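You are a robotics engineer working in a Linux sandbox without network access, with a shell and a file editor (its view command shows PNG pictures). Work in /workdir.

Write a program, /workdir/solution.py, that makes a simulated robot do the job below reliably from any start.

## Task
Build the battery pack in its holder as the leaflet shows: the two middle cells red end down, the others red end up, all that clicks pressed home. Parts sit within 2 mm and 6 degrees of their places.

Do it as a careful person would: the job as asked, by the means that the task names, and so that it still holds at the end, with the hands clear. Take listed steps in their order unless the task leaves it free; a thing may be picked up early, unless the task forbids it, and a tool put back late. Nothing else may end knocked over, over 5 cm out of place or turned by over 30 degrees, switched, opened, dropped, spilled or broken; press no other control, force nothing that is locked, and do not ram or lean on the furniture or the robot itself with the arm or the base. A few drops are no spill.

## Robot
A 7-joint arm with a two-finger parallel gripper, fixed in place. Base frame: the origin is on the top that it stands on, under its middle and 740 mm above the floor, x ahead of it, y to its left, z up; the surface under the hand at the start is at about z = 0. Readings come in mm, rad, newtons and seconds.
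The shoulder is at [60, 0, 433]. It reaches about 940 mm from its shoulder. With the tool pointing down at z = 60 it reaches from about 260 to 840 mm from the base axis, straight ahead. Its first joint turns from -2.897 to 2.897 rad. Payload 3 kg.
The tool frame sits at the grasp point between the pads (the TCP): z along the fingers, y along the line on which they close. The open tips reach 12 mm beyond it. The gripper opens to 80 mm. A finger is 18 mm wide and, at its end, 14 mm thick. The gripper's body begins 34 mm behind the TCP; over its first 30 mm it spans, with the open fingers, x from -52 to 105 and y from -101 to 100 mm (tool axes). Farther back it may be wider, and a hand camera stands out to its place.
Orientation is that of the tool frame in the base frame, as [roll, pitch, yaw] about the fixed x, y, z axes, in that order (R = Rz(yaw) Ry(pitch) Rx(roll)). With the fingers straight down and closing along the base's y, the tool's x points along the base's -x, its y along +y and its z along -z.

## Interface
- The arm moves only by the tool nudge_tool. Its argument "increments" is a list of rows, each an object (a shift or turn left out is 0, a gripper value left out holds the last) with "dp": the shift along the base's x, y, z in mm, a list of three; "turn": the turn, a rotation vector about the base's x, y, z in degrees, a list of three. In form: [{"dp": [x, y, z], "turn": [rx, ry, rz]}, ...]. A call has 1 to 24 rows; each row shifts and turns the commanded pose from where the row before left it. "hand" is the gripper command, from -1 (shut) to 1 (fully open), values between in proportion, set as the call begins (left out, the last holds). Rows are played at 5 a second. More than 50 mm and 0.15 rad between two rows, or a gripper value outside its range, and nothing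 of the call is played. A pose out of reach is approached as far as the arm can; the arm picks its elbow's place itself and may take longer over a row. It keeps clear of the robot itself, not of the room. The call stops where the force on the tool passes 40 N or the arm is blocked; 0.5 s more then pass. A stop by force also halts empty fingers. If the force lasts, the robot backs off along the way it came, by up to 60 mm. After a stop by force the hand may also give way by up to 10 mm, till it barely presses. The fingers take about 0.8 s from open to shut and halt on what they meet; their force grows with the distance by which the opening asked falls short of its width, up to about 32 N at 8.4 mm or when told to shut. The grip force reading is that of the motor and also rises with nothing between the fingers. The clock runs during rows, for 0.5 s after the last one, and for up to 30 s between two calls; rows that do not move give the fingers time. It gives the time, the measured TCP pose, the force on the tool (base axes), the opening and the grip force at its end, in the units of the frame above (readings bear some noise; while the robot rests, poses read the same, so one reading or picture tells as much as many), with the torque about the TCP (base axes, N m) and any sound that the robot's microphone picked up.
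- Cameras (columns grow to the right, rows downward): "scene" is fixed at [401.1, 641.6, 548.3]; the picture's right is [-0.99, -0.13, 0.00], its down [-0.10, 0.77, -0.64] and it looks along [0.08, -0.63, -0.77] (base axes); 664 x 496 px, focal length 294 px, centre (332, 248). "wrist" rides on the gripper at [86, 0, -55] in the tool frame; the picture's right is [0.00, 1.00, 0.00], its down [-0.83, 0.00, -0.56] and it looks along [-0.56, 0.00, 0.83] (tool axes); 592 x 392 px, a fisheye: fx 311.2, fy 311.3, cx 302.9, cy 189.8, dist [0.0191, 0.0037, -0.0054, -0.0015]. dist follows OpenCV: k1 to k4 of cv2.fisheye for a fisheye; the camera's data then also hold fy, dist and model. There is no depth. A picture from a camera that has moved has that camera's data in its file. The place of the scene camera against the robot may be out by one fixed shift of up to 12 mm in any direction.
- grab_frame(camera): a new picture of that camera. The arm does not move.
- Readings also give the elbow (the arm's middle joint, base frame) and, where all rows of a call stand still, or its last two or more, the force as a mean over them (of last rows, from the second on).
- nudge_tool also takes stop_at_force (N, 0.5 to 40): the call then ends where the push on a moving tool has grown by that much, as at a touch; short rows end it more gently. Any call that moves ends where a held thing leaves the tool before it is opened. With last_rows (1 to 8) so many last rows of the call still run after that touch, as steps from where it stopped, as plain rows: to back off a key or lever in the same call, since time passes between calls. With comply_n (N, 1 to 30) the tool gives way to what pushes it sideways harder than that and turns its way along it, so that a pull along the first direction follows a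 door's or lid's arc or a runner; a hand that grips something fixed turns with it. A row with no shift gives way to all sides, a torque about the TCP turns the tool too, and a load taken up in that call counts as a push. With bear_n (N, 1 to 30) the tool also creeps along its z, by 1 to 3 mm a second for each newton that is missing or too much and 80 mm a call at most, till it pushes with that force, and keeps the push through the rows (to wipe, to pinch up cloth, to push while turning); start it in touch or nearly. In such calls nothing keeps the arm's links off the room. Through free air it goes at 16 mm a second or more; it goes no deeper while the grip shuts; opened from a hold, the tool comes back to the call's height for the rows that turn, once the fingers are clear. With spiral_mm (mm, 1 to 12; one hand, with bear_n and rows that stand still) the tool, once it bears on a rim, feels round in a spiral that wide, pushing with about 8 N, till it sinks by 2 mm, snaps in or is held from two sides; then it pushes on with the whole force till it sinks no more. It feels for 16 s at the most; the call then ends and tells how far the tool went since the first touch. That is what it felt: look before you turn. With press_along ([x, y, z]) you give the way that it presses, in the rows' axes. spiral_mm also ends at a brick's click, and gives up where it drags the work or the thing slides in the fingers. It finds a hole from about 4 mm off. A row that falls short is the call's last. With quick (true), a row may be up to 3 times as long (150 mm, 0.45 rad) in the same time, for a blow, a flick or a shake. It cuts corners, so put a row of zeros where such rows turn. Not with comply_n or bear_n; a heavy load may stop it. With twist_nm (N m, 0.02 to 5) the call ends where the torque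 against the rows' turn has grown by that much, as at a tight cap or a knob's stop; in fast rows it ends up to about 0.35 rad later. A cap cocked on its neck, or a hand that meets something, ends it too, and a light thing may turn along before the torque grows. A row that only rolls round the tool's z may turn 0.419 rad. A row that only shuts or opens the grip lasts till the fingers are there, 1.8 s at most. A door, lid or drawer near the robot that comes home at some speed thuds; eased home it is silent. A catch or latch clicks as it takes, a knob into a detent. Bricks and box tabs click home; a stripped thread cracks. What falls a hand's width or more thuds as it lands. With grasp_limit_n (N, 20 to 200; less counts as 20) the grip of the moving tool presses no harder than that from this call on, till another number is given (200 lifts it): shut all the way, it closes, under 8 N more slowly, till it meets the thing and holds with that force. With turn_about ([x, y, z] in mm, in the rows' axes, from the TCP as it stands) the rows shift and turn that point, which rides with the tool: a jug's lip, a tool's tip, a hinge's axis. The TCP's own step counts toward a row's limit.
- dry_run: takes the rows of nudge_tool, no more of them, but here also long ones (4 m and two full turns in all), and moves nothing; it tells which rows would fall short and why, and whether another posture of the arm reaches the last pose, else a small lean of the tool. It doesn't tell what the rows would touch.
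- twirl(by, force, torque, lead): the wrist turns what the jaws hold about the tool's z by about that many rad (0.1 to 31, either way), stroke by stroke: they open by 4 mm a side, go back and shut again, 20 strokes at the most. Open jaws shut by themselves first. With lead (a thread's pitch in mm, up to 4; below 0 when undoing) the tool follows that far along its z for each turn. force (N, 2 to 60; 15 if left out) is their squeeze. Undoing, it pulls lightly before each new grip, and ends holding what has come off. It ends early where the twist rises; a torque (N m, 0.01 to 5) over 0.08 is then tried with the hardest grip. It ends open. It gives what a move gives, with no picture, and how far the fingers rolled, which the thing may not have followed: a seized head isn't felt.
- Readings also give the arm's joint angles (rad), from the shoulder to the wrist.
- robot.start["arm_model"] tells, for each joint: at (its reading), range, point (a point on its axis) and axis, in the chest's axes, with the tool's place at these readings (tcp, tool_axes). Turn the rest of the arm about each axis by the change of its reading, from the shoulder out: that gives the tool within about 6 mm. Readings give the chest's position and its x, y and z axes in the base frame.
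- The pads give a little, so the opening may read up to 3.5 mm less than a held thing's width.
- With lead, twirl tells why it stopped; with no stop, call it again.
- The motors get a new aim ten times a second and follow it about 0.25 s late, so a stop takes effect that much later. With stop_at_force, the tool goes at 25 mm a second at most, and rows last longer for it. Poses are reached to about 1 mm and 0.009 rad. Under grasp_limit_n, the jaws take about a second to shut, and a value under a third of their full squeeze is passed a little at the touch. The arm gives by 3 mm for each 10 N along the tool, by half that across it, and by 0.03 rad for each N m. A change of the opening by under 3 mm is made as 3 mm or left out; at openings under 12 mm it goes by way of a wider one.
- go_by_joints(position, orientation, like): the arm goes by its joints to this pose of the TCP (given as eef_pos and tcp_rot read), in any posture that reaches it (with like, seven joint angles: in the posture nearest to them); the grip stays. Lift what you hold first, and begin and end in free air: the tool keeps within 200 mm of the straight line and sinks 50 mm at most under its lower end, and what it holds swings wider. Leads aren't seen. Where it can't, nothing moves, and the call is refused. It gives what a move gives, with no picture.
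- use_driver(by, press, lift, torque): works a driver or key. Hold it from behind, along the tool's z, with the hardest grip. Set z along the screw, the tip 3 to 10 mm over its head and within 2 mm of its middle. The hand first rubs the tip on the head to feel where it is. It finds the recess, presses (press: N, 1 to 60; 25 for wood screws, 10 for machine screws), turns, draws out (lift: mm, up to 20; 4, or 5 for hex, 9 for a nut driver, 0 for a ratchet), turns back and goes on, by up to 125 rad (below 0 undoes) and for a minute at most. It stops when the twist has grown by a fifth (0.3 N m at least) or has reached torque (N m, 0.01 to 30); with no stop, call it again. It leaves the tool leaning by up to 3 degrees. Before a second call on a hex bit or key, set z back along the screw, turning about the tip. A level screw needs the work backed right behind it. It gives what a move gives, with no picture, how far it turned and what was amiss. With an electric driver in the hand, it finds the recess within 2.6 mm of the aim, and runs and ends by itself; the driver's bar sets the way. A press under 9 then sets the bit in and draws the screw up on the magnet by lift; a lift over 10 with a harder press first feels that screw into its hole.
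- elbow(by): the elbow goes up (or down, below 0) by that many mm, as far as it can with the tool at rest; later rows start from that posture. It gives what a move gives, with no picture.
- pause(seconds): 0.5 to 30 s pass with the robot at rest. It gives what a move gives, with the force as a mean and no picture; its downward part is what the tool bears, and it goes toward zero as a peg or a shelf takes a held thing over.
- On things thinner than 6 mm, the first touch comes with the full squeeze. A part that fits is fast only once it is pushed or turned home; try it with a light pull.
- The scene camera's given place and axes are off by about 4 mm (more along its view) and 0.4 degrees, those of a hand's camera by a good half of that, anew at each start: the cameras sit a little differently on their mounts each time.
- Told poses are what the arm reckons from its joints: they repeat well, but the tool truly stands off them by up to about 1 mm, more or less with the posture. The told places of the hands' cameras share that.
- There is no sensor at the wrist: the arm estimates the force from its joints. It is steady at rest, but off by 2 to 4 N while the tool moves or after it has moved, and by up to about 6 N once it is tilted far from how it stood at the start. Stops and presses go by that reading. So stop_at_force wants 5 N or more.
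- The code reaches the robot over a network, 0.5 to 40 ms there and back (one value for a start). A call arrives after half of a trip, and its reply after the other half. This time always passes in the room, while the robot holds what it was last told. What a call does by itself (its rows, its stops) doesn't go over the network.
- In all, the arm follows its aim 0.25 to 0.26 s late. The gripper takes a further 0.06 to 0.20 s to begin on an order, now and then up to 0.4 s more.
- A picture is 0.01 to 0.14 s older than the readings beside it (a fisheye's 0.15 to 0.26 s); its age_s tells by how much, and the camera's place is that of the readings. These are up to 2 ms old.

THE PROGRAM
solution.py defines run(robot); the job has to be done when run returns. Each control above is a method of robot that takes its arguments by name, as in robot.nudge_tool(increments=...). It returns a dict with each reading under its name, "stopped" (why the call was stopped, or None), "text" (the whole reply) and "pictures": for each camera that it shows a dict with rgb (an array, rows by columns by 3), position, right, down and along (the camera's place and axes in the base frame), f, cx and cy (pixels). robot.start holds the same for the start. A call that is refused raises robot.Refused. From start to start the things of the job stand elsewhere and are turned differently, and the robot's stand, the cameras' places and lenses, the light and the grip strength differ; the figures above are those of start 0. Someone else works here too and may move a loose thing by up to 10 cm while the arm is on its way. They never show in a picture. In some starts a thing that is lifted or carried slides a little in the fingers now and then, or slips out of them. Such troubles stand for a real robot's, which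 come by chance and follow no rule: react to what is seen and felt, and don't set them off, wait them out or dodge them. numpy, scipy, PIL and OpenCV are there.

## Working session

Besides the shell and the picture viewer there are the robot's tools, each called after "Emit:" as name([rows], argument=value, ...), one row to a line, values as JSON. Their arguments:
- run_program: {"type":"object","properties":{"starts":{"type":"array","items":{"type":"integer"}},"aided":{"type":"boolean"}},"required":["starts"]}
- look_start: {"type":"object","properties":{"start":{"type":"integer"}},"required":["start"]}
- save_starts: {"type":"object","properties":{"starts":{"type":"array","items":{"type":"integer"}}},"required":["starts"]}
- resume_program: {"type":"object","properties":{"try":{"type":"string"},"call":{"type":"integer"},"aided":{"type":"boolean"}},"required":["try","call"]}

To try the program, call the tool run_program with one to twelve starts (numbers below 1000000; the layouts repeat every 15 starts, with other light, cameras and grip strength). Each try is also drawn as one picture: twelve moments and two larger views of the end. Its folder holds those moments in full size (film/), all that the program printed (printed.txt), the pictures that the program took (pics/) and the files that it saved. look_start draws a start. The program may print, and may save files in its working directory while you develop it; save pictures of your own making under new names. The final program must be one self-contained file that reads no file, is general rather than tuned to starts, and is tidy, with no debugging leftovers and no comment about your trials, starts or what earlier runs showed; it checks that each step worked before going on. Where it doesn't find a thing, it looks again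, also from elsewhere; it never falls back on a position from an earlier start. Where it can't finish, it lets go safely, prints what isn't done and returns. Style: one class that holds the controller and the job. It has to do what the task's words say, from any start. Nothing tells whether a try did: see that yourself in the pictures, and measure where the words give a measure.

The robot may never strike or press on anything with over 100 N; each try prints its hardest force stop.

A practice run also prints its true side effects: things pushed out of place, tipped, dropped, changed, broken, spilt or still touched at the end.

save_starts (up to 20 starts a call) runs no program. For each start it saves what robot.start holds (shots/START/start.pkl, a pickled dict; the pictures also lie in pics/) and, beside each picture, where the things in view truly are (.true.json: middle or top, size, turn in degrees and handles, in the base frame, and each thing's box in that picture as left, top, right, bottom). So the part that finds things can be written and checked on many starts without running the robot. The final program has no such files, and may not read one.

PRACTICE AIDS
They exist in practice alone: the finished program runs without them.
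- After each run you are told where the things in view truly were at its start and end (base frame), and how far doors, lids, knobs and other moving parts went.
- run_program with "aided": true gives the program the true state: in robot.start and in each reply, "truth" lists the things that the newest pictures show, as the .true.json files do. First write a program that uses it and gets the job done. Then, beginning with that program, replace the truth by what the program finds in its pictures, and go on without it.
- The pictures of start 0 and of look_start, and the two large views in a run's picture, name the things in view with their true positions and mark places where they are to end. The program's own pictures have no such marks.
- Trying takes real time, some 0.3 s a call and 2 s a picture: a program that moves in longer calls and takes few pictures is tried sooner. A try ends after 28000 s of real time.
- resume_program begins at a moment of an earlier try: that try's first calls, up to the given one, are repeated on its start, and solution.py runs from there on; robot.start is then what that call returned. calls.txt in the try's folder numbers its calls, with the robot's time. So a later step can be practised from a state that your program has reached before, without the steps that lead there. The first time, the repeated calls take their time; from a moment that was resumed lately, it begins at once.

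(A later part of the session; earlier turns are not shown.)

View /workdir/runs/033_start83/film.png

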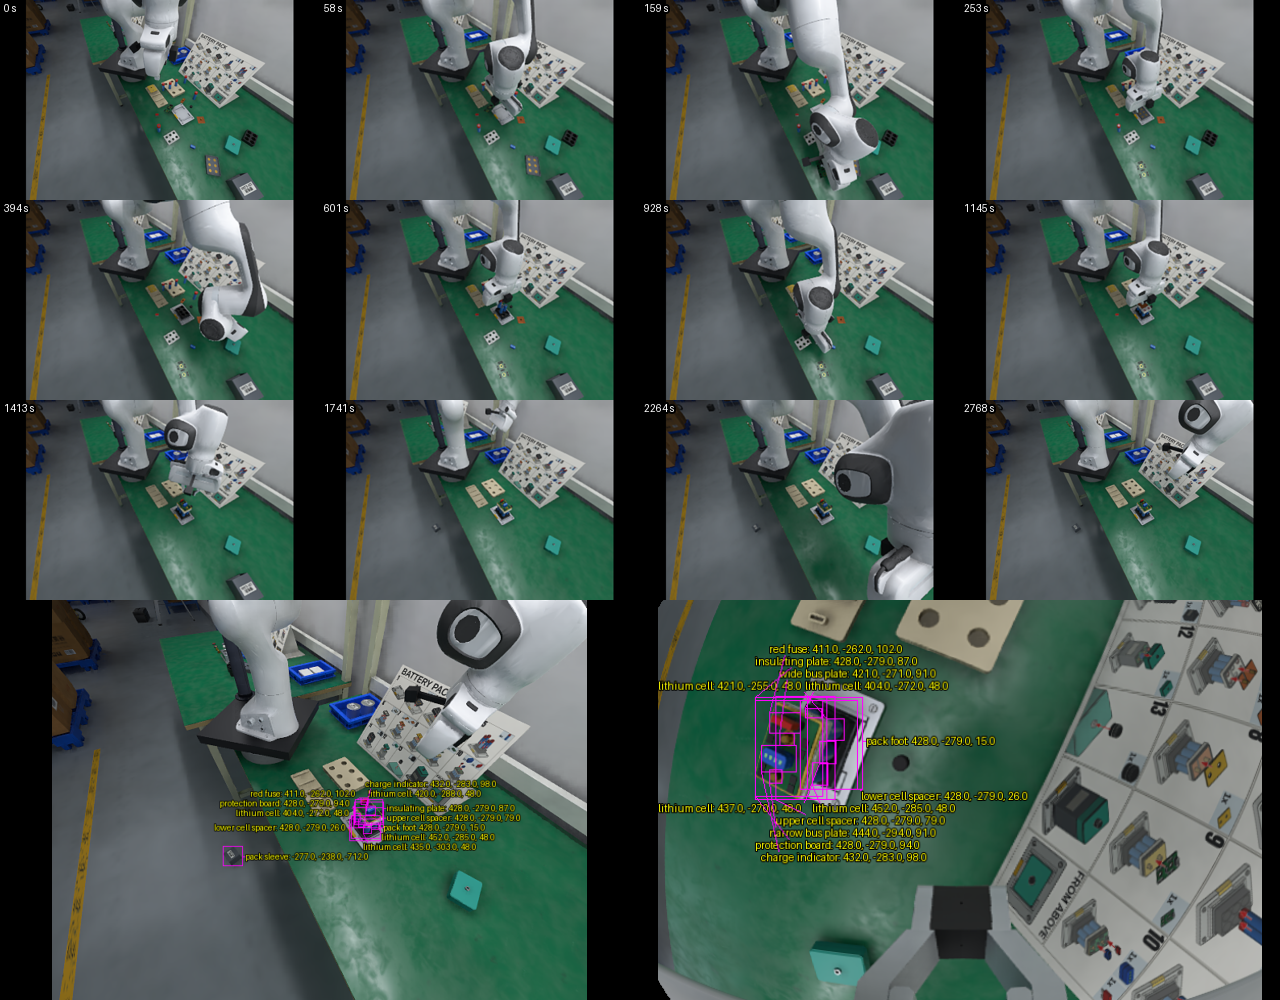

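```bash
cd /workdir; cat dev/calls.py; cat /tmp/v.py; python dev/calls.py runs/033_start84 1226 1262 | cut -c1-220; cat src/20_models.py
```

```text
import pickle,sys,numpy as np
from scipy.spatial.transform import Rotation as Ro
np.set_printoptions(precision=2,suppress=True,linewidth=200,floatmode='fixed')
L=pickle.load(open(sys.argv[1]+'/log.pkl','rb')); a,b=int(sys.argv[2]),int(sys.argv[3])
cmd=None
for n,name,k,r in L['calls']:
    if name=='grab_frame': continue
    p=np.array(r['eef_pos']); R=Ro.from_euler('xyz',r['tcp_rot'])
    if name=='go_by_joints': cmd=np.array(k['position']); cR=Ro.from_euler('xyz',k['orientation']); d=0*cmd
    elif name=='nudge_tool' and cmd is not None:
        d=sum(np.array(x.get('dp',[0,0,0])) for x in k['increments']); cmd=cmd+d
        for x in k['increments']: cR=Ro.from_rotvec(np.radians(x.get('turn',[0,0,0])))*cR
    else: d=np.zeros(3)
    if a<=n<=b: print(n,name[:5],len(k.get('increments',[])),'d',d,'p',p,'p-cmd',p-cmd,np.degrees((R*cR.inv()).as_rotvec()),'F',np.array(r['ft_force']),'t',r['time_s'],'S' if r['stopped'] else '')
exec(open('/workdir/dev/off.py').read())
run,name=sys.argv[1:3]; L=load(run); ims=[]
for n in map(int,sys.argv[3:]):
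    l=min(L['pics'],key=lambda l:abs(l['n']-n)); v=getview(l); S=l['state']
    nxt=[m for m in L['pics'] if m['n']>l['n']]
    ts=[t for t in S['things'] if t['name']==name and t['T'] is not None] or [t for t in nxt[0]['state']['things'] if t['name']==name and t['T'] is not None]
    t=min(ts,key=lambda t:norm(project(v,apply(t['T'],SHAPES[name].middle))-v.c))
    ims.append(draw(v,SHAPES[name],t['T'],z=380,pad=int(__import__('os').environ.get('PAD',55)),label=str(l['n'])))
save(ims,cols=3)
1226 nudge 3 d [0 0 0] p [ 531.90 -371.40  105.10] p-cmd [-0.19  0.02  0.06] [ 0.01 -0.04  0.11] F [-1.60  0.70 -1.60] t 1747.1 
1227 go_by 0 d [ 0.00 -0.00  0.00] p [ 532.80 -370.80   76.30] p-cmd [0.19 0.56 0.16] [ 0.05  0.20 -0.06] F [-0.40 -0.30 -1.20] t 1748.3 
1228 pause 0 d [0.00 0.00 0.00] p [ 532.60 -371.10   76.40] p-cmd [-0.01  0.26  0.26] [0.05 0.20 0.06] F [-0.40 -0.30 -1.20] t 1749.3 
1230 nudge 2 d [  0.41   0.01 -30.26] p [ 533.20 -371.90   45.90] p-cmd [ 0.18 -0.54  0.02] [0.06 0.21 0.06] F [-0.90  0.50 -1.90] t 1750.5 
1231 nudge 6 d [  0.01  -0.00 -25.00] p [ 532.90 -371.60   20.30] p-cmd [-0.13 -0.24 -0.58] [0.06 0.21 0.06] F [-0.50  0.90 -0.50] t 1752.2 
1232 nudge 4 d [ 0.00 -0.00 -5.00] p [ 533.00 -371.50   16.00] p-cmd [-0.03 -0.14  0.12] [0.06 0.21 0.06] F [-0.20  0.00 -1.60] t 1753.5 
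1233 nudge 3 d [0 0 0] p [ 533.00 -371.60   15.90] p-cmd [-0.03 -0.24  0.02] [0.06 0.21 0.06] F [ 0.10 -0.20 -1.50] t 1754.8 S
1234 pause 0 d [0.00 0.00 0.00] p [ 533.00 -371.50   15.90] p-cmd [-0.03 -0.14  0.02] [0.06 0.21 0.06] F [ 0.10  0.00 -1.60] t 1756.8 
1235 nudge 3 d [ 0.00  0.00 25.00] p [ 533.30 -371.60   30.50] p-cmd [  0.27  -0.24 -10.38] [-0.06  0.08  0.06] F [-1.10  0.10 -2.30] t 1757.5 S
1236 nudge 8 d [  0.00   0.00 119.50] p [ 532.80 -371.10  150.10] p-cmd [ -0.23   0.26 -10.28] [0.02 0.16 0.06] F [-1.00  0.10 -2.00] t 1759.6 
1237 go_by 0 d [ 0.00 -0.00  0.00] p [ 525.30 -364.80  240.00] p-cmd [0.56 0.10 0.17] [-0.21 -0.13  0.09] F [-0.40  1.60 -0.80] t 1761.5 
1238 pause 0 d [0.00 0.00 0.00] p [ 525.20 -364.90  239.80] p-cmd [ 0.46  0.00 -0.03] [-0.14 -0.04  0.09] F [-0.40  1.60 -0.50] t 1762.6 
1240 go_by 0 d [ 0.00 -0.00  0.00] p [ 517.80 -478.10  214.40] p-cmd [-0.24 -0.16 -0.29] [ 0.03  0.20 -0.06] F [-1.30 -0.40 -2.10] t 1766.5 
1241 pause 0 d [0.00 0.00 0.00] p [ 517.90 -477.90  214.50] p-cmd [-0.14  0.04 -0.19] [ 0.03  0.20 -0.17] F [-1.40 -0.50 -2.10] t 1767.6 
1243 go_by 0 d [ 0.00 -0.00  0.00] p [ 547.80 -378.10  102.40] p-cmd [ 0.88 -0.19 -0.19] [ 0.13  0.08 -0.08] F [-0.30  0.40 -1.00] t 1771.4 
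1244 pause 0 d [0.00 0.00 0.00] p [ 547.70 -378.00  102.30] p-cmd [ 0.78 -0.09 -0.29] [ 0.20  0.19 -0.02] F [-0.20  0.20 -1.20] t 1772.4 
1246 go_by 0 d [ 0.00 -0.00  0.00] p [ 548.30 -355.90  104.70] p-cmd [-0.12 -0.23 -0.28] [0.07 0.05 0.04] F [-0.70 -1.10 -1.70] t 1776.6 
1247 pause 0 d [0.00 0.00 0.00] p [ 548.30 -356.10  104.80] p-cmd [-0.12 -0.43 -0.18] [0.02 0.09 0.17] F [-0.60 -1.00 -1.80] t 1777.6 
1249 nudge 3 d [0 0 0] p [ 548.30 -356.00  104.80] p-cmd [-0.12 -0.33 -0.18] [0.02 0.09 0.17] F [-0.70 -1.00 -1.70] t 1782.6 
1250 go_by 0 d [ 0.00 -0.00  0.00] p [ 549.30 -357.20   96.10] p-cmd [-0.12 -0.41  0.04] [ 0.04 -0.20  0.14] F [-0.90  0.60 -0.90] t 1785.8 
1251 go_by 0 d [ 0.00 -0.00  0.00] p [ 549.20 -356.00   90.00] p-cmd [-0.48  0.35  0.00] [ 0.09  0.08 -0.01] F [-0.10  0.40 -2.60] t 1788.5 
1252 go_by 0 d [ 0.00 -0.00  0.00] p [ 550.00 -356.40   76.30] p-cmd [ 0.32 -0.05  0.14] [ 0.09  0.08 -0.12] F [-0.60 -0.60 -1.50] t 1789.3 
1253 pause 0 d [0.00 0.00 0.00] p [ 549.70 -356.20   76.30] p-cmd [0.02 0.15 0.14] [ 0.09  0.08 -0.12] F [-0.70 -0.60 -1.60] t 1790.3 
1255 nudge 2 d [ -0.39   0.30 -30.10] p [ 548.70 -355.80   45.70] p-cmd [-0.59  0.24 -0.35] [ 0.01  0.14 -0.12] F [-0.80 -0.90 -0.90] t 1791.5 
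1256 nudge 6 d [ -0.00   0.00 -25.00] p [ 549.60 -355.90   21.20] p-cmd [0.31 0.14 0.15] [ 0.09  0.06 -0.12] F [-0.90 -0.20 -1.60] t 1793.2 
1257 nudge 4 d [-0.00  0.00 -5.00] p [ 548.90 -355.50   15.80] p-cmd [-0.39  0.54 -0.25] [ 0.09  0.06 -0.12] F [-1.10  0.20 -1.10] t 1794.5 
1258 nudge 3 d [0 0 0] p [ 548.80 -355.50   15.80] p-cmd [-0.49  0.54 -0.25] [ 0.01  0.14 -0.12] F [-1.10  0.20 -1.10] t 1795.7 S
1259 pause 0 d [0.00 0.00 0.00] p [ 548.70 -355.60   15.70] p-cmd [-0.59  0.44 -0.35] [ 0.01  0.14 -0.12] F [-1.10  0.30 -1.00] t 1797.7 
1260 nudge 3 d [ 0.00  0.00 25.00] p [ 549.00 -355.50   35.00] p-cmd [-0.29  0.54 -6.05] [-0.14 -0.03 -0.12] F [-0.70  0.60 -2.10] t 1798.5 S
1261 nudge 8 d [  0.00   0.00 115.00] p [ 549.50 -355.60  150.50] p-cmd [ 0.21  0.44 -5.55] [-0.07  0.05 -0.12] F [-0.90 -0.20 -2.40] t 1800.6 
1262 go_by 0 d [ 0.00 -0.00  0.00] p [ 558.40 -362.50  239.70] p-cmd [ 0.08 -0.11 -0.13] [-0.02  0.30  0.25] F [-1.40 -0.40 -2.40] t 1802.1 


def lies_on(thing, other):
    """Whether a thing touches another or lies just over it."""
    return clearance(thing.shape, [thing.T, shifted(thing.T, -Z * 8)], apply(other.T, other.shape.skin)).min() < 3


# ---------------------------------------------------------------- the things

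def block(colour, w, h, r, z0, z1, x=0, y=0):
    return colour, x, y, w, h, r, z0 - .01 * (not colour), z1 + .01 * (not colour)


def disc(colour, d, z0, z1, x=0, y=0):
    return block(colour, d, d, d / 2, z0, z1, x, y)


def bus_plate(width):
    return [block("copper", width, 43.4, 1.5, 0, 1), disc("gold", 7.8, 1, 15.7)]


SIDES, PITCH = (-1, 1), 21.8
BORES = [(x, y) for x in (0, -PITCH, PITCH) for y in (-12.35, 12.35)]
POSTS = (-10.8, PITCH)
SHAPES = {name: make_shape(slabs) for name, slabs in {
    "holder": [block("white", 124.2, 88.2, 4, 0, 10), block("yellow", 32, 8.2, 0, 2, 10.2, y=-40.2)]
    + [block("white", 6, 69, 0, 10, 17, x=40.6 * s) for s in SIDES]
    + [block("white", 20, 6, 0, 10, 17, 27.5 * s, 31.7 * t) for s in SIDES for t in SIDES]
    + [disc("white", 8.7, 10, 11.4, 53.2 * s, 34.1 * t) for s in SIDES for t in SIDES],
    "rack": [block("wood", 152.6, 100.5, 5, 0, 16)]
    + [disc(None, 19.4, 4, 16, x, 26 * s) for x in (-48, 0, 48) for s in SIDES],
    "tray": [block("wood", 196, 72, 5, 0, 8), block("wood", 9, 23, 3, 8, 16, x=84)]
    + [block("wood", 5, 60, 0, 8, 16, x=x) for x in (-82.5, -36.5, 4, 50)],
    "plinth": [block("black", 300, 348, 0, 72, 104, 0, 42), disc("white", 160, 0, 330, 60)],
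    "leaflet": [block("white", 420, 3, 0, 0, 297), block("white", 420, 100, 0, 60, 220, y=50)],
    "bin": [block("blue", 210, 250, 0, 0, 100, -550, 370)],
    "foot": [block("slate", 74.2, 56.1, 2.5, 0, 11), block(None, 69, 50.8, .5, 6, 11)]
    + [disc("gold", 11.1, 6, 6.2, *b) for b in BORES],
    "lower spacer": [block("black", 68, 50, 2, 0, 20)] + [disc(None, 19, 0, 20, *b) for b in BORES],
    "cell": [disc("blue", 18.35, 0, 52.2), disc("red", 18.35, 52.2, 64.9), disc("white", 8.1, 64.9, 65.1),
             disc("white", 15, -.1, 0)],
    "upper spacer": [block("white", 68, 50, 2, 0, 14), block(None, 42.2, 45.4, .3, 11, 14, x=-10.9),
                     block(None, 20.4, 45.4, .3, 11, 14, x=21.8)]
    + [disc(None, 12.1, 9, 11, *b) for b in BORES] + [disc(None, 19, 0, 9, *b) for b in BORES],
    "wide bus plate": bus_plate(40.5),
    "narrow bus plate": bus_plate(18.6),
    "insulating plate": [block("yellow", 66, 48, 2, 0, 3)] + [disc(None, 9, 0, 3, x) for x in POSTS],
    "board": [block("pcb", 62, 44, 1.5, 0, 1.6)] + [disc(None, 8.8, 0, 1.6, x) for x in POSTS]
    + [s for x in POSTS for s in (disc("gold", 13.2, 1.6, 1.8, x), disc(None, 8.8, 1.6, 1.8, x))]
    + [block("chip", 6.9, 5.9, 0, 1.6, 3.3, x, 16 * s) for x in (-12.5, -3.5, 18.7, 26.7) for s in SIDES]
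    + [block("chip", 4.2, 16, .3, 1.6, 7, x=5.6), block("chip", 7.8, 21.6, 3, 1.6, 9.6, x=-24.4),
       block(None, 2.6, 16.5, .3, 1.6, 9.6, x=-24.4)],
    "fuse": [block("red", 4.8, 19, .5, 6.3, 18.1)] + [block("white", .8, 5.5, 0, 0, 6.3, y=4.8 * s) for s in SIDES],
    "indicator": [block("blue", 11.8, 22.7, 3, 0, 14)]
    + [block("lamp", 3, 3, 0, 14, 14.2, y=4.83 * k) for k in (-1.5, -.5, .5, 1.5)],
    "sleeve": [block("slate", 74, 56, 2, 0, 73), block(None, 70, 52, .5, 0, 73),
               block("white", 54.6, .2, 0, 25.7, 50.2, y=-28.1)],
    "lid": [block("teal", 74.2, 56.2, 5, 4, 25), disc("white", 8.8, 25, 30), disc(None, 5.2, 25, 30),
            block("teal", 69, 51, 3, 0, 4)],
    "cap": [disc("black", 15.8, 0, 10.7)],
}.items()}
FILLED_SLEEVE = make_shape([block("slate", 74, 56, 2, 0, 73)])   # its dark inside passes for a black part

# What the fingers may pinch, where that isn't the part's first slab.
HANDLES = {
    "cell": [disc("blue", 18.35, 0, 65)],
    "wide bus plate": bus_plate(0)[1:],
    "narrow bus plate": bus_plate(0)[1:],
    "board": [block("chip", 4.2, 16, .3, 1.6, 7, x=5.6), block("chip", 7.8, 21.6, 3, 1.6, 9.6, x=-24.4)],
}
# The rib and the print that tell these parts from themselves turned half round an axis: rows of points on the mark.
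MARKS = {
    "upper spacer": SimpleNamespace(axis=Z, rows=grid(np.arange(6, 16, .5), range(-5, 6), [13]).reshape(20, -1, 3)),
    "sleeve": SimpleNamespace(axis=-Y, rows=grid(np.r_[-23:-17:.5, 17:23:.5], [-28.2], range(29, 36)).reshape(24, -1, 3)),
}
FURNITURE = ["plinth", "holder", "leaflet", "bin", "rack", "tray"]
SEARCH_ORDER = FURNITURE + ["insulating plate", "lid", *["cell"] * 6, "sleeve", "upper spacer", "foot", "lower spacer",
                            "wide bus plate", "narrow bus plate", "indicator", "fuse", "board", "cap"]
LEANING = ("fuse", "board")
ONE_SIDED = ("foot", "upper spacer", "indicator", "lid")   # standing on edge, these hide from above which way they face
SOFT = ("cap",)
TIGHT = ("fuse",)   # doesn't slide into its seat but has to be pushed from the rim on
LEAST = {"board": .28, "foot": .33, "lower spacer": .35}   # the quality at which a match is believed, where not 0.4
UPRIGHT, INVERTED = np.eye(3), turn(X, 180)
ON_SIDES = [turn(X, -90), turn(X, 90), turn(Y, -90), turn(Y, 90)]
# How the parts can lie on the bench, the usual way first.
RESTS = {
    "cell": [UPRIGHT, ON_SIDES[0], INVERTED], "cap": [UPRIGHT, ON_SIDES[0]], "fuse": ON_SIDES[2:],
    "sleeve": ON_SIDES + [UPRIGHT, INVERTED],
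    "lower spacer": [UPRIGHT] + ON_SIDES[::2],
    **{name: [UPRIGHT, INVERTED] + ON_SIDES for name in ONE_SIDED},
    **{name: [UPRIGHT, INVERTED] for name in ("wide bus plate", "narrow bus plate", "board")},
    **{name: [UPRIGHT] for name in ("insulating plate", "holder", "rack", "tray")},
}


def step(name, bases, place, entry, flipped=False, yaws=(0, 180), early=0, tilt=8, snaps=False, spread=0):
    """A step of the leaflet. The part goes to a place in the holder's frame, onto the bases, which it first
    meets entry mm higher up. The fingers let go early mm higher up and may lean by tilt degrees.
    They press it home opened by spread mm."""
    return SimpleNamespace(name=name, bases=bases, entry=entry, early=early, tilt=tilt, yaws=yaws, snaps=snaps,
                           spread=spread, seat=pose(INVERTED if flipped else UPRIGHT, place))


ANY_YAW, PLATES = range(0, 360, 30), ["wide bus plate", "narrow bus plate"]
STEPS = [
    step("foot", ["holder"], (0, 0, 10), 7),
    step("lower spacer", ["foot"], (0, 0, 16), 5),
    *[step("cell", ["lower spacer"], (x, y, 16 if x else 81), 20, not x, ANY_YAW, 13, 0) for x, y in BORES],
    step("upper spacer", ["cell"], (0, 0, 71.8), 9, yaws=[0]),
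    *[step(name, ["upper spacer"], (x, 0, 83), 3) for name, x in zip(PLATES, POSTS)],
    step("insulating plate", PLATES, (0, 0, 86), 13, yaws=[0], early=3, tilt=31),
    step("board", ["insulating plate"], (0, 0, 89), 10, yaws=[0]),
    step("fuse", ["board"], (-24.4, 0, 92.6), 6.3, tilt=61, snaps=True),
    step("indicator", ["board"], (5.6, 0, 90.8), 5.4, snaps=True),
    step("sleeve", ["upper spacer"], (0, 0, 21), 68, yaws=[0], snaps=True, spread=42),
    step("lid", ["sleeve"], (0, 0, 91.2), 4, snaps=True, spread=20),
    step("cap", ["lid"], (0, 0, 116.7), 4.5, yaws=ANY_YAW, snaps=True),
]


@cache
def hand_shape(inner, outer, pad=0):
    """The gripper in the tool's frame, its fingers anywhere between two openings and its body padded."""
    body = [(62, 202, 25, -34, 0), (32, 36, 0, -46, -36), (42, 46, 0, -48.5, 73), (30, 46, 0, -58, 90)]
    finger = [(18, 14, -8, 12.3, 0), (21, 17, -22, -8, 2), (22, 26, -34, -22, 0)]
    return make_shape([block("white", w + 2 * pad, h + 2 * pad, r, -110, z + pad, x) for w, h, r, z, x in body]
                      + [disc("white", 115, -260, -110)]
                      + [block("black", w, h + (outer - inner) / 2, 0, z0, z1, y=s * ((outer + inner) / 4 + h / 2 + y))
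                         for w, h, z0, z1, y in finger for s in SIDES])
```

```bash
cd /workdir; cat src/00_head.py src/10_geometry.py src/50_grasps.py; cat dev/tail.py
```

```text
"""Builds the battery pack in its holder. Lengths are in mm, poses are 4 x 4 matrices."""
from functools import cache
from types import SimpleNamespace

import cv2
import numpy as np
from numpy.linalg import inv, norm
from scipy.ndimage import distance_transform_edt, grey_dilation
from scipy.spatial import cKDTree
from scipy.spatial.transform import Rotation

X, Y, Z = np.eye(3)
FACETS = np.array([[np.cos(a), np.sin(a), 0] for a in np.arange(24) * np.pi / 12] + [Z, -Z])
OPPOSITE = (FACETS @ FACETS.T).argmin(1)
QUARTERS = Rotation.create_group("O").as_matrix()   # the 24 turns of a cube
CAMERA, SIGHT = np.array([85.65, 0, -54.6]), np.array([-.5622, 0, .827])   # the wrist camera, in the tool's frame
BACK = 60     # how far behind a grasp the hand stops for a last look
WALL = 500    # how far behind the holder the wall stands
STIFFNESS = 3   # of the arm, in N/mm

# A colour is a set of strokes in the plane of log(red / green), log(blue / green):
# from, to, width, and the least and most log brightness.
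HUES = {
    "bench": [(-.17, -.11, -.55, -.23, .06, 3.75, 5.3), (-.55, -.23, -1.6, -.37, .08, 3.3, 4.9)],
    "pcb": [(-.2, -.14, -.4, -.27, .06, 4.3, 5.3), (-.35, -.32, -1.1, -.52, .09, 3.2, 4.9)],
    "chip": [(0, .03, -.12, -.02, .1, 2, 4.5), (0, .03, -.5, -.24, .11, 2, 4.1)],
    "lamp": [(-.25, -.1, -.35, .3, .2, 4.4, 6)],
    "black": [(0, .03, -.12, -.02, .1, 2, 4.35), (0, .03, -.5, -.2, .11, 2, 3.55)],
    "slate": [(-.02, .03, -.12, .06, .09, 3.4, 4.85), (-.1, .06, -.38, -.08, .09, 3.1, 4.15)],
    "white": [(0, 0, -.06, .02, .075, 4.3, 6), (-.05, 0, -.2, -.08, .05, 3.9, 4.6)],
    "wood": [(.05, -.13, .02, -.2, .07, 4, 5.6)],
    "red": [(.42, -.03, 1.3, -.15, .22, 3, 5.4)],
    "blue": [(-.2, .27, -.9, .33, .18, 3, 5.2), (-.4, .5, -.9, .6, .2, 3, 5.2)],
    "copper": [(.27, -.36, .55, -.55, .12, 3.5, 5.7)],
    "gold": [(0, -.45, .15, -.7, .2, 3.6, 5.7), (.2, -.6, .65, -1.15, .19, 3, 5.5)],
    "yellow": [(.1, -.42, .2, -1.6, .13, 3.8, 5.6)],
    "teal": [(-.5, -.03, -1.5, -.13, .07, 3.4, 5.3)],
}
COLOURS = list(HUES)


# ---------------------------------------------------------------- geometry

def turn(axis, degrees):
    return Rotation.from_rotvec(np.radians(degrees) * np.asarray(axis, float)).as_matrix()


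def pose(R=np.eye(3), p=(0, 0, 0)):
    T = np.eye(4)
    T[:3, :3], T[:3, 3] = R, p
    return T


def apply(T, points):
    return np.asarray(points, float) @ T[:3, :3].T + T[:3, 3]


def shifted(T, by):
    """One pose or many, moved without turning."""
    return T + pose(p=by) - np.eye(4)


def nudged(T, step, about):
    """T shifted by step[:3] and turned by the rotation vector step[3:] about a point."""
    R = Rotation.from_rotvec(step[3:]).as_matrix()
    return pose(R @ T[:3, :3], R @ (T[:3, 3] - about) + about + step[:3])


def rotvec(R):
    return Rotation.from_matrix(R).as_rotvec()


def angle(A, B):
    """Degrees between the orientations of two poses."""
    return np.degrees(np.arccos(np.clip((np.sum(A[:3, :3] * B[:3, :3]) - 1) / 2, -1, 1)))


def unit(v):
    return v / (norm(v, axis=-1, keepdims=True) + 1e-12)


def grid(*axes):
    return np.stack(np.meshgrid(*axes, indexing="ij"), -1).reshape(-1, len(axes)).astype(float)


def outline(x, y, w, h, r, step):
    """Points round a rounded rectangle, and the outward normals there."""
    points, normals = [], []
    for k, (sx, sy) in enumerate([(1, 1), (-1, 1), (-1, -1), (1, -1)]):
        corner = np.array([x + sx * (w / 2 - r), y + sy * (h / 2 - r)])
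        count = int(round(r * np.pi / 2 / step))
        for a in (k + (np.arange(count) + .5) / max(count, 1)) * np.pi / 2:
            normals.append([np.cos(a), np.sin(a)])
            points.append(corner + r * np.array(normals[-1]))
        a, length = (k + 1) * np.pi / 2, (h if k % 2 else w) - 2 * r
        n, count = np.array([np.cos(a), np.sin(a)]), int(round(length / step))
        for s in (np.arange(count) + .5) / max(count, 1) * length:
            normals.append(n)
            points.append(corner + r * n + s * np.array([-n[1], n[0]]))
    return np.reshape(points, (-1, 2)), np.reshape(normals, (-1, 2))


def make_shape(slabs):
    """A body made of slabs (colour, x, y, width, depth, corner radius, bottom, top).

    A slab of colour None is a hole in the last solid slab before it."""
    size = np.array([s[1:] for s in slabs], float)
    solid = np.array([s[0] is not None for s in slabs])
    owner = np.maximum.accumulate(np.where(solid, np.arange(len(slabs)), 0))
    x, y, w, h, r, z0, z1 = size.T
    reach = (size[:, :2] @ FACETS[:-2, :2].T + r[:, None]
             + np.c_[w / 2 - r, h / 2 - r] @ abs(FACETS[:-2, :2]).T)
    low, high = np.c_[x - w / 2, y - h / 2, z0][solid].min(0), np.c_[x + w / 2, y + h / 2, z1][solid].max(0)
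    step = np.clip(norm(high - low) / 60, .8, 4)
    rims = []
    for i, s in enumerate(size):
        points, normals = outline(*s[:5], step)
        for z in s[5:] if s[6] - s[5] > .3 else s[6:]:
            ones = np.ones((len(points), 1))
            rims.append(np.hstack([points, z * ones, -normals[:, 1:], normals[:, :1], 0 * ones, i * ones]))
    shape = SimpleNamespace(
        size=size, solid=solid, owner=owner, planes=np.c_[reach, z1, -z0].astype("f"), step=step,
        colour=np.array([COLOURS.index(slabs[i][0]) for i in owner]), rims=np.vstack(rims),
        low=low, high=high, middle=(low + high) / 2, radius=norm(high - low) / 2, templates={})
    skin = []
    for s in size[solid]:
        gap = max(2.5, 2 * step)
        points = outline(*s[:5], min(gap, s[4] + 1))[0] if s[4] > 2 else outline(*s[:4], 0, gap)[0]
        corners = s[:2] + grid([-1, 1], [-1, 1]) * (s[2:4] / 2 - .3 * s[4])
        face = s[:2] + grid(*[np.linspace(-1, 1, int(d / gap / 2) + 2) * (d / 2 - .3 * s[4]) for d in s[2:4]])
        for z in np.linspace(s[5], s[6], int((s[6] - s[5]) / gap / 2) + 2):
            ring = np.vstack([points, corners] + [face] * (z in s[5:]))
            skin.append(np.c_[ring, np.full(len(ring), z)])
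    skin = np.vstack(skin)
    for x, y, w, h, r, z0, z1 in size[~solid & (z1 - z0 < 6)]:   # shallow recesses are open to the fingers
        skin[(abs(skin - [x, y, z1]) < [w / 2 - .3 * r, h / 2 - .3 * r, .1]).all(1), 2] = z0
    shape.skin = skin[abs(distance(shape, skin)) < .35]
    return shape


def distance(shape, points):
    """Signed distance of points, given in the shape's frame, from the shape."""
    x, y, w, h, r, z0, z1 = shape.size.T
    p = points[..., None]
    a, b = abs(p[..., 0, :] - x) - w / 2 + r, abs(p[..., 1, :] - y) - h / 2 + r
    side = np.hypot(np.maximum(a, 0), np.maximum(b, 0)) + np.minimum(np.maximum(a, b), 0) - r
    level = np.maximum(z0 - p[..., 2, :], p[..., 2, :] - z1)
    d = np.hypot(np.maximum(side, 0), np.maximum(level, 0)) + np.minimum(np.maximum(side, level), 0)
    for i in np.flatnonzero(~shape.solid):
        d[..., shape.owner[i]] = np.maximum(d[..., shape.owner[i]], -d[..., i])
    return d[..., shape.solid].min(-1)


def cast(shape, T, origin, rays):
    """Where unit rays first meet a shape at pose T: distance (inf if nowhere), slab and facet."""
    origin, rays = (origin - T[:3, 3]) @ T[:3, :3], rays @ T[:3, :3]
    depth, slab, facet = np.full(len(rays), np.inf), np.zeros(len(rays), int), np.zeros(len(rays), int)
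    near = np.flatnonzero(norm(np.cross(shape.middle - origin, rays), axis=1) < shape.radius)
    if not len(near):
        return depth, slab, facet
    rate = (rays[near] @ FACETS.T + 1e-9).astype("f")[:, None]
    t = (shape.planes - (FACETS @ origin).astype("f")) / rate
    entering, leaving = np.where(rate < 0, t, -1e9), np.where(rate > 0, t, 1e9)
    t_in, t_out = entering.max(2), leaving.min(2)
    hit = np.where(shape.solid, t_in, t_out)
    good = (t_in < t_out) & (hit > 0) & (hit >= t_in[:, shape.owner]) & (hit < t_out[:, shape.owner])
    for i in np.flatnonzero(~shape.solid):
        good &= ~((shape.owner == shape.owner[i]) & (hit > t_in[:, i, None]) & (hit < t_out[:, i, None]))
    hit = np.where(good, hit, np.inf)
    rows, first = np.arange(len(near)), hit.argmin(1)
    depth[near], slab[near] = hit[rows, first], first
    facet[near] = np.where(shape.solid[first], entering[rows, first].argmax(1),
                           OPPOSITE[leaving[rows, first].argmin(1)])
    return depth, slab, facet


def bottom(shape, T):
    """The height of a shape's lowest point, for one pose or many."""
    return (T[..., 2, :3] @ shape.skin.T).min(-1) + T[..., 2, 3]


def level(shape, T):
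    """A pose turned about the shape's middle till its most upright axis is plumb."""
    up = np.argmax(abs(T[2, :3]))
    lean = np.cross(T[:3, up] * np.sign(T[2, up]), Z)
    return nudged(T, np.r_[0, 0, 0, unit(lean) * np.arcsin(norm(lean))], apply(T, shape.middle))


def variants(shape, T, rests):
    """The poses, turned from T by quarters, in which the shape lies at the same place in one of the rests."""
    found, middle, flat = {}, apply(T, shape.middle), level(shape, T)
    for Q in QUARTERS:
        R = T[:3, :3] @ Q
        if any(flat[2, :3] @ Q @ rest[2, :3] > .7 for rest in rests):
            P = pose(R, middle - R @ shape.middle)
            found[tuple(np.rint(Q[:, 2] if is_round(shape) else Q.ravel()))] = shifted(P, Z * (bottom(shape, T) - bottom(shape, P)))
    return list(found.values())


def is_round(shape, T=np.eye(4)):
    """Whether a shape in this pose looks the same from all sides."""
    return abs(T[2, 2]) > .99 and not shape.size[:, :2].any() and np.allclose(shape.size[:, 2], 2 * shape.size[:, 4])


def clearance(shape, poses, points, most=12.):
    """For each pose of a shape, how near it comes to the points, up to a limit."""
    result = np.full(len(poses), most)
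    for k, T in enumerate(poses):
        local = (points - T[:3, 3]) @ T[:3, :3]
        local = local[(abs(local - shape.middle) < (shape.high - shape.low) / 2 + most).all(1)]
        result[k] = distance(shape, local).min(initial=most)
    return result


def overlap(shape, T, others):
    """How deep a shape would reach into the bench or other things."""
    points, depth = apply(T, shape.skin), -bottom(shape, T) - shape.radius ** 2 / 400
    for other, at in others:
        if norm(apply(at, other.middle) - apply(T, shape.middle)) < other.radius + shape.radius:
            depth = max(depth, -clearance(other, [at], points)[0], -clearance(shape, [T], apply(at, other.skin))[0],
                        12 * (other is shape) - norm(apply(at, other.middle) - apply(T, shape.middle)) / 2)
    return depth


def pinches(name, T, floor):
    """The ways to pinch a part from above: tool poses in the part's frame, with their width and merit."""
    shape, found = SHAPES[name], []
    for x, y, w, h, r, z0, z1 in [s[1:] for s in HANDLES.get(name, [])] or shape.size[:1]:
        centre, half, curved = np.array([x, y, (z0 + z1) / 2]), np.array([w, h, z1 - z0]) / 2, h == 2 * r
        for axis in FACETS[:24] if curved else FACETS[[0, 6, 12, 18, 24, 25]]:
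            width = w if curved else 2 * half @ abs(axis)
            if width > 76 or abs(T[2, :3] @ axis) > .47 or (name == "fuse" and axis[2]):
                continue
            first = X if axis[2] else Z
            second = np.cross(axis, first)
            extent = half @ abs(first), 1.5 if curved else half @ abs(second) - .5 * r
            face = grid(*[(np.arange(n) + .5) / n * 2 - 1 for n in np.clip(np.int32(extent) * 4, 4, 40)]) * extent
            patch = 4 * np.prod(extent) / len(face) * (3 if curved else 1)
            for swing in np.arange(0, 360, 7.5):
                c, s = np.cos(np.radians(swing)), np.sin(np.radians(swing))
                along, across = c * first + s * second, c * second - s * first
                if T[2, :3] @ along > -.48:
                    continue
                u, v = face @ [-s, c], face @ [c, s]
                offsets = np.unique(np.round(np.linspace(-1, 1, 9) * u.max() / 3)) * 3
                under, up = abs(u - offsets[:, None]) < 8.7, T[2, :3]
                depth = np.where(under, v, 99).min(1)[:, None] + [3, 4, 5.5, 7, 9, 11, 13, 16, 20, 25] - 12.6
                tips = (apply(T, centre)[2] + offsets * (up @ across) + 12.3 * (up @ along) - 9 * abs(up @ across)
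                        - (width / 2 + 20) * abs(up @ axis))
                depth = np.c_[depth, (tips - floor - 1.2) / -(up @ along)]
                firm = under * np.clip((10 - abs(u - offsets[:, None])) / 4, .5, 1)
                area = patch * (firm[:, None] * (abs(v - depth[..., None] - 2) < 10.2)).sum(2)
                i, j = np.nonzero((area > 3) & (depth <= depth[:, -1:]))
                G = np.tile(pose(np.c_[across, axis, along]), (len(i), 1, 1))
                G[:, :3, 3] = centre + np.outer(offsets[i], across) + np.outer(depth[i, j], along)
                lever = abs((G[:, :3, 3] - shape.middle) @ across)
                merit = .6 * np.log(np.minimum(area[i, j], 200)) - lever / 50 - abs(offsets[i]) / 60 - .5 * (width > 70)
                found.append((G, np.full(len(i), width), np.full(len(i), swing), merit - T[2, :3] @ along - 3 * abs(T[2, :3] @ axis)))
    return [np.concatenate(column) for column in zip(*found)]


def corner_pinches(name, T, floor):
    """The like for pinches from any side, at whatever sticks out. The part may turn as the fingers close."""
    shape, flat, found = SHAPES[name], level(SHAPES[name], T), []
    points = apply(flat, (make_shape(HANDLES[name][-1:]) if name in HANDLES else shape).skin)
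    for heading, tilt, depth in grid(range(0, 360, 15), np.arange(-30, 53, 7.5), (3.4, 6, 10)):
        R = tool_turn(heading, tilt)
        local = points @ turn(Z, heading)
        tip = turn(Z, heading) @ (local.min(0) + local.max(0)) / 2
        tip[2] = max(points[:, 2].max() - depth, floor + 1.2) + 9 * abs(R[2, 0])
        width = np.ptp(local[:, 1])
        if width < 70:
            found.append((inv(flat) @ pose(R, tip - 12.3 * R[:, 2]), width, -tilt, depth / 10 - width / 8 + R[2, 2] ** 2))
    return [np.array(column) for column in zip(*found)] or pinches(name, T, floor)


# ================= development only
import pickle, time, traceback, base64, zlib
np.set_printoptions(precision=2, suppress=True, linewidth=200)
NM={'dust cap':'cap','pack foot':'foot','lower cell spacer':'lower spacer','lithium cell':'cell','upper cell spacer':'upper spacer','protection board':'board','red fuse':'fuse','charge indicator':'indicator','pack sleeve':'sleeve','pack lid':'lid'}
import builtins,sys
LOG=open('log.txt','w',1)
def print(*a,**k):
    builtins.print(*a,file=LOG)
    if str(a[0]).startswith(('Stopped','The pack','END','  !! do')): SHORT.append(' '.join(map(str,a))[:110].replace('  !! do ',''))
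SHORT=[]; T0=time.time()
class Spy:
    def __init__(s, robot): s.r=robot; s.start=robot.start; s.Refused=robot.Refused; s.n=CFG.get('call',0); s.b=None; s.pics=[]; s.truth=[]; s.calls=[]; s.wait=0
    def __getattr__(s, name):
        def f(**k):
            t=time.time(); s.n+=1
            if s.n>CFG.get('call',0)+int(CFG.get('cap',1900)) or t-T0>int(CFG.get('secs',5400)): raise KeyboardInterrupt
            try: d=getattr(s.r,name)(**k)
            except s.Refused as e: print('     ',s.n,name,'REFUSED',e,np.array(k.get('position',0)),np.array(k.get('like',0)),'from',s.b.q); raise
            pass; s.wait+=time.time()-t
            if 'truth' in d: s.truth=d['truth']
            rec={a:b for a,b in d.items() if a not in('pictures','truth')}; s.calls.append((s.n,name,k,rec))
            if name=='grab_frame':
                P=dict(d['pictures'][k['camera']]); P['rgb']=None
                s.pics.append(dict(n=s.n,pic=P,p=s.b.tcp[:3,3],R=s.b.tcp[:3,:3],w=s.b.opening,truth=d.get('truth'),state=state(s.b)))
                return d
            extra=d['text'].split('\n'); extra=[l for l in extra if l.split(':')[0] not in d and not l.startswith(('stopped','joints')) or l.startswith('heard')]
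            if (d['stopped'] and 'changed by' not in d['stopped']) or (extra and name!='grab_frame') or s.b.verbose: print('     ',s.n,name,{a:b for a,b in k.items() if a not in('increments','position','like','orientation')},np.array(d['eef_pos']),'F',np.array(d['ft_force']),'w',d['gripper_width'],(d['stopped'] or '')[:40],' | '.join(extra))
            return d
        return f
def state(b):
    return dict(aim=b.aim,mount=b.mount,bench=b.bench,held=[i for i,t in enumerate(b.things) if t is b.held],
                things=[{k:v for k,v in vars(t).items() if k not in('shape','views')} for t in b.things],
                **{k:getattr(b,k) for k in KEEP if hasattr(b,k)})
KEEP=('gains',)
def restore(b,S):
    for t,d in zip(b.things,S['things']): vars(t).update(d)
    b.mount,b.bench=S['mount'],S['bench']; b.aim=S.get('aim',b.aim); b.held=b.things[S['held'][0]] if S['held'] else None
    for k in KEEP:
        if k in S: setattr(b,k,S[k])
def show(b,t):
    if t.T is None: return t.name+' missing'
    c=apply(t.T,t.shape.middle); s='%s c=%s up=%s yaw %.1f'%(t.name,c.round(1),t.T[2,:3].round(2),np.degrees(np.arctan2(t.T[1,0],t.T[0,0])))
    tr=[u for u in b.robot.truth if NM.get(u['name'],u['name'])==t.name]
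    if tr: u=min(tr,key=lambda u:norm(c-u['centre'])); s+=' truth d=%s yaw %s tilt %s'%((c-u['centre']).round(1),u['yaw'],u['tilt'])
    return s
def wrap(name,after=None,verbose=False):
    old=getattr(PackBuilder,name)
    def f(b,*a,**k):
        t0=time.time(); n0=b.robot.n; w0=b.robot.wait; b.states[n0,name]=pickle.dumps(state(b)); v=b.verbose; b.verbose=v or verbose
        if name=='do': print('=== do',STEPS.index(a[0]) if False else [s is a[0] for s in STEPS].index(True),a[0].name,'call',n0,'t %.0f'%b.reply['time_s'])
        try: r=old(b,*a,**k)
        except RuntimeError as e: print('  !!',name,e); raise
        except ValueError as e: print('  !!',name,'VALUE',e); traceback.print_exc(file=LOG); raise
        finally: b.verbose=v
        if after and after(b,r,*a): print('  %s@%d'%(name,n0),after(b,r,*a),'[%.0fs]'%dt if (dt:=time.time()-t0-(b.robot.wait-w0))>4 else '')
        return r
    setattr(PackBuilder,name,f)
def plan_text(b,r,t,*a):
    if not r: return None
    P=t.T@r.G; s='w %.0f gap %.0f tcp(part) %s tilt %.0f cam %+.0f'%(r.width,r.gap,r.G[:3,3].round(1),np.degrees(np.arccos(min(-P[2,2],1))),np.degrees(np.arcsin(P[2,0])))
    return s+' -> %s up %s'%(r.place[:3,3].round(),r.place[2,:3].round())
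def hand_text(T): return '%s %s'%(T[:3,3].round(1),np.degrees(rotvec(T[:3,:3])).round(1))
wrap('find_holder',lambda b,r:'%s mount %s leaflet %s'%(show(b,b.holder),hand_text(b.mount),(inv(b.holder.T)@b.leaflet.T)[:3,3].round()))
wrap('survey',lambda b,r,*a:'missing %s'%[t.name for t in b.things if t.T is None])
wrap('search',lambda b,r,t:show(b,t))
wrap('locate',lambda b,r,t:show(b,t))
wrap('plan_insertion',plan_text); wrap('plan_shift',plan_text)
wrap('pick',lambda b,r,t,p:'w %.1f off %s'%(b.opening,hand_text(t.in_hand@p.G)))
def delta(b,t,T,R):
    c=apply(t.T,t.shape.middle); return '%s %s'%((R.T@(apply(T,t.shape.middle)-c)).round(1),np.degrees(R.T@rotvec(T[:3,:3]@t.T[:3,:3].T)).round(1))
def watch(name,text):
    old=getattr(PackBuilder,name)
    def f(b,*a,**k):
        t=b.held or (a[0] if hasattr(a[0],'shape') and hasattr(a[0],'loose') else None); before=None if t is None or t.T is None else t.T.copy()
        r=old(b,*a,**k); print('    %s@%d'%(name,b.robot.n),text(b,r,t,before,*a)); return r
    setattr(PackBuilder,name,f)
def true_off(b,t,R):
    c=apply(t.T,t.shape.middle); tr=[u for u in b.robot.truth if NM.get(u['name'],u['name'])==t.name]
    return (R.T@(min(tr,key=lambda u:norm(c-u['centre']))['centre']-c)).round(1) if tr else ''
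def moved(b,t,before,R): return delta(b,SimpleNamespace(T=before,shape=t.shape),t.T,R)
watch('check_hold',lambda b,r,t,T,v:'sup %.2f %s true %s'%(edge_support(t.shape,t.T,[v],b.scenery(t)),moved(b,t,T,b.tcp[:3,:3]),true_off(b,t,b.tcp[:3,:3])))
watch('line_up',lambda b,r,t,T,task,seat:'base %s'%(b.holder.T[:3,:3].T@(r@t.in_hand-seat)[:3,3]).round(1))
watch('sink',lambda b,r,t,T,task,goal:'%s %s F %s'%(r,(b.holder.T[:3,:3].T@(b.tcp-goal)[:3,3]).round(1),b.force))
watch('push',lambda b,r,t,T,goal,force:'%s F %s clicked %s'%((b.holder.T[:3,:3].T@(b.tcp-goal)[:3,3]).round(1),b.force,b.clicked))
watch('inspect',lambda b,r,t,T,_:'%s %s'%(moved(b,t,T,b.holder.T[:3,:3]),show(b,t).partition('truth')[2]))
wrap('put_down',lambda b,r,*a:''); wrap('insert',lambda b,r,*a:'',CFG.get('verbose',False)); wrap('do')
def steps(b,first,last=99):
    for task in STEPS[first:last]: b.clicked=False; b.persist(b.do,task)
def run(robot):
    spy=Spy(robot); b=PackBuilder(spy); spy.b=b; b.verbose=False; b.states={}; t0=time.time()
    try:
        if 'state' in CFG: restore(b,pickle.loads(base64.b64decode(CFG['state'])))
        globals()['b']=b; exec(CFG.get('code','b.build()'),globals())
    except (Exception,KeyboardInterrupt): traceback.print_exc(-2,file=sys.stdout); traceback.print_exc(file=LOG)
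    b.states[spy.n,'end']=pickle.dumps(state(b))
    pickle.dump(dict(pics=spy.pics,states=b.states,calls=spy.calls,end=state(b),start={k:v for k,v in robot.start.items() if k!='pictures'}),open('log.pkl','wb'))
    print('END calls',spy.n,'real %.0f wait %.0f sim %.0f'%(time.time()-t0,spy.wait,b.reply['time_s']))
    builtins.print(' | '.join(SHORT[-8:]))
```

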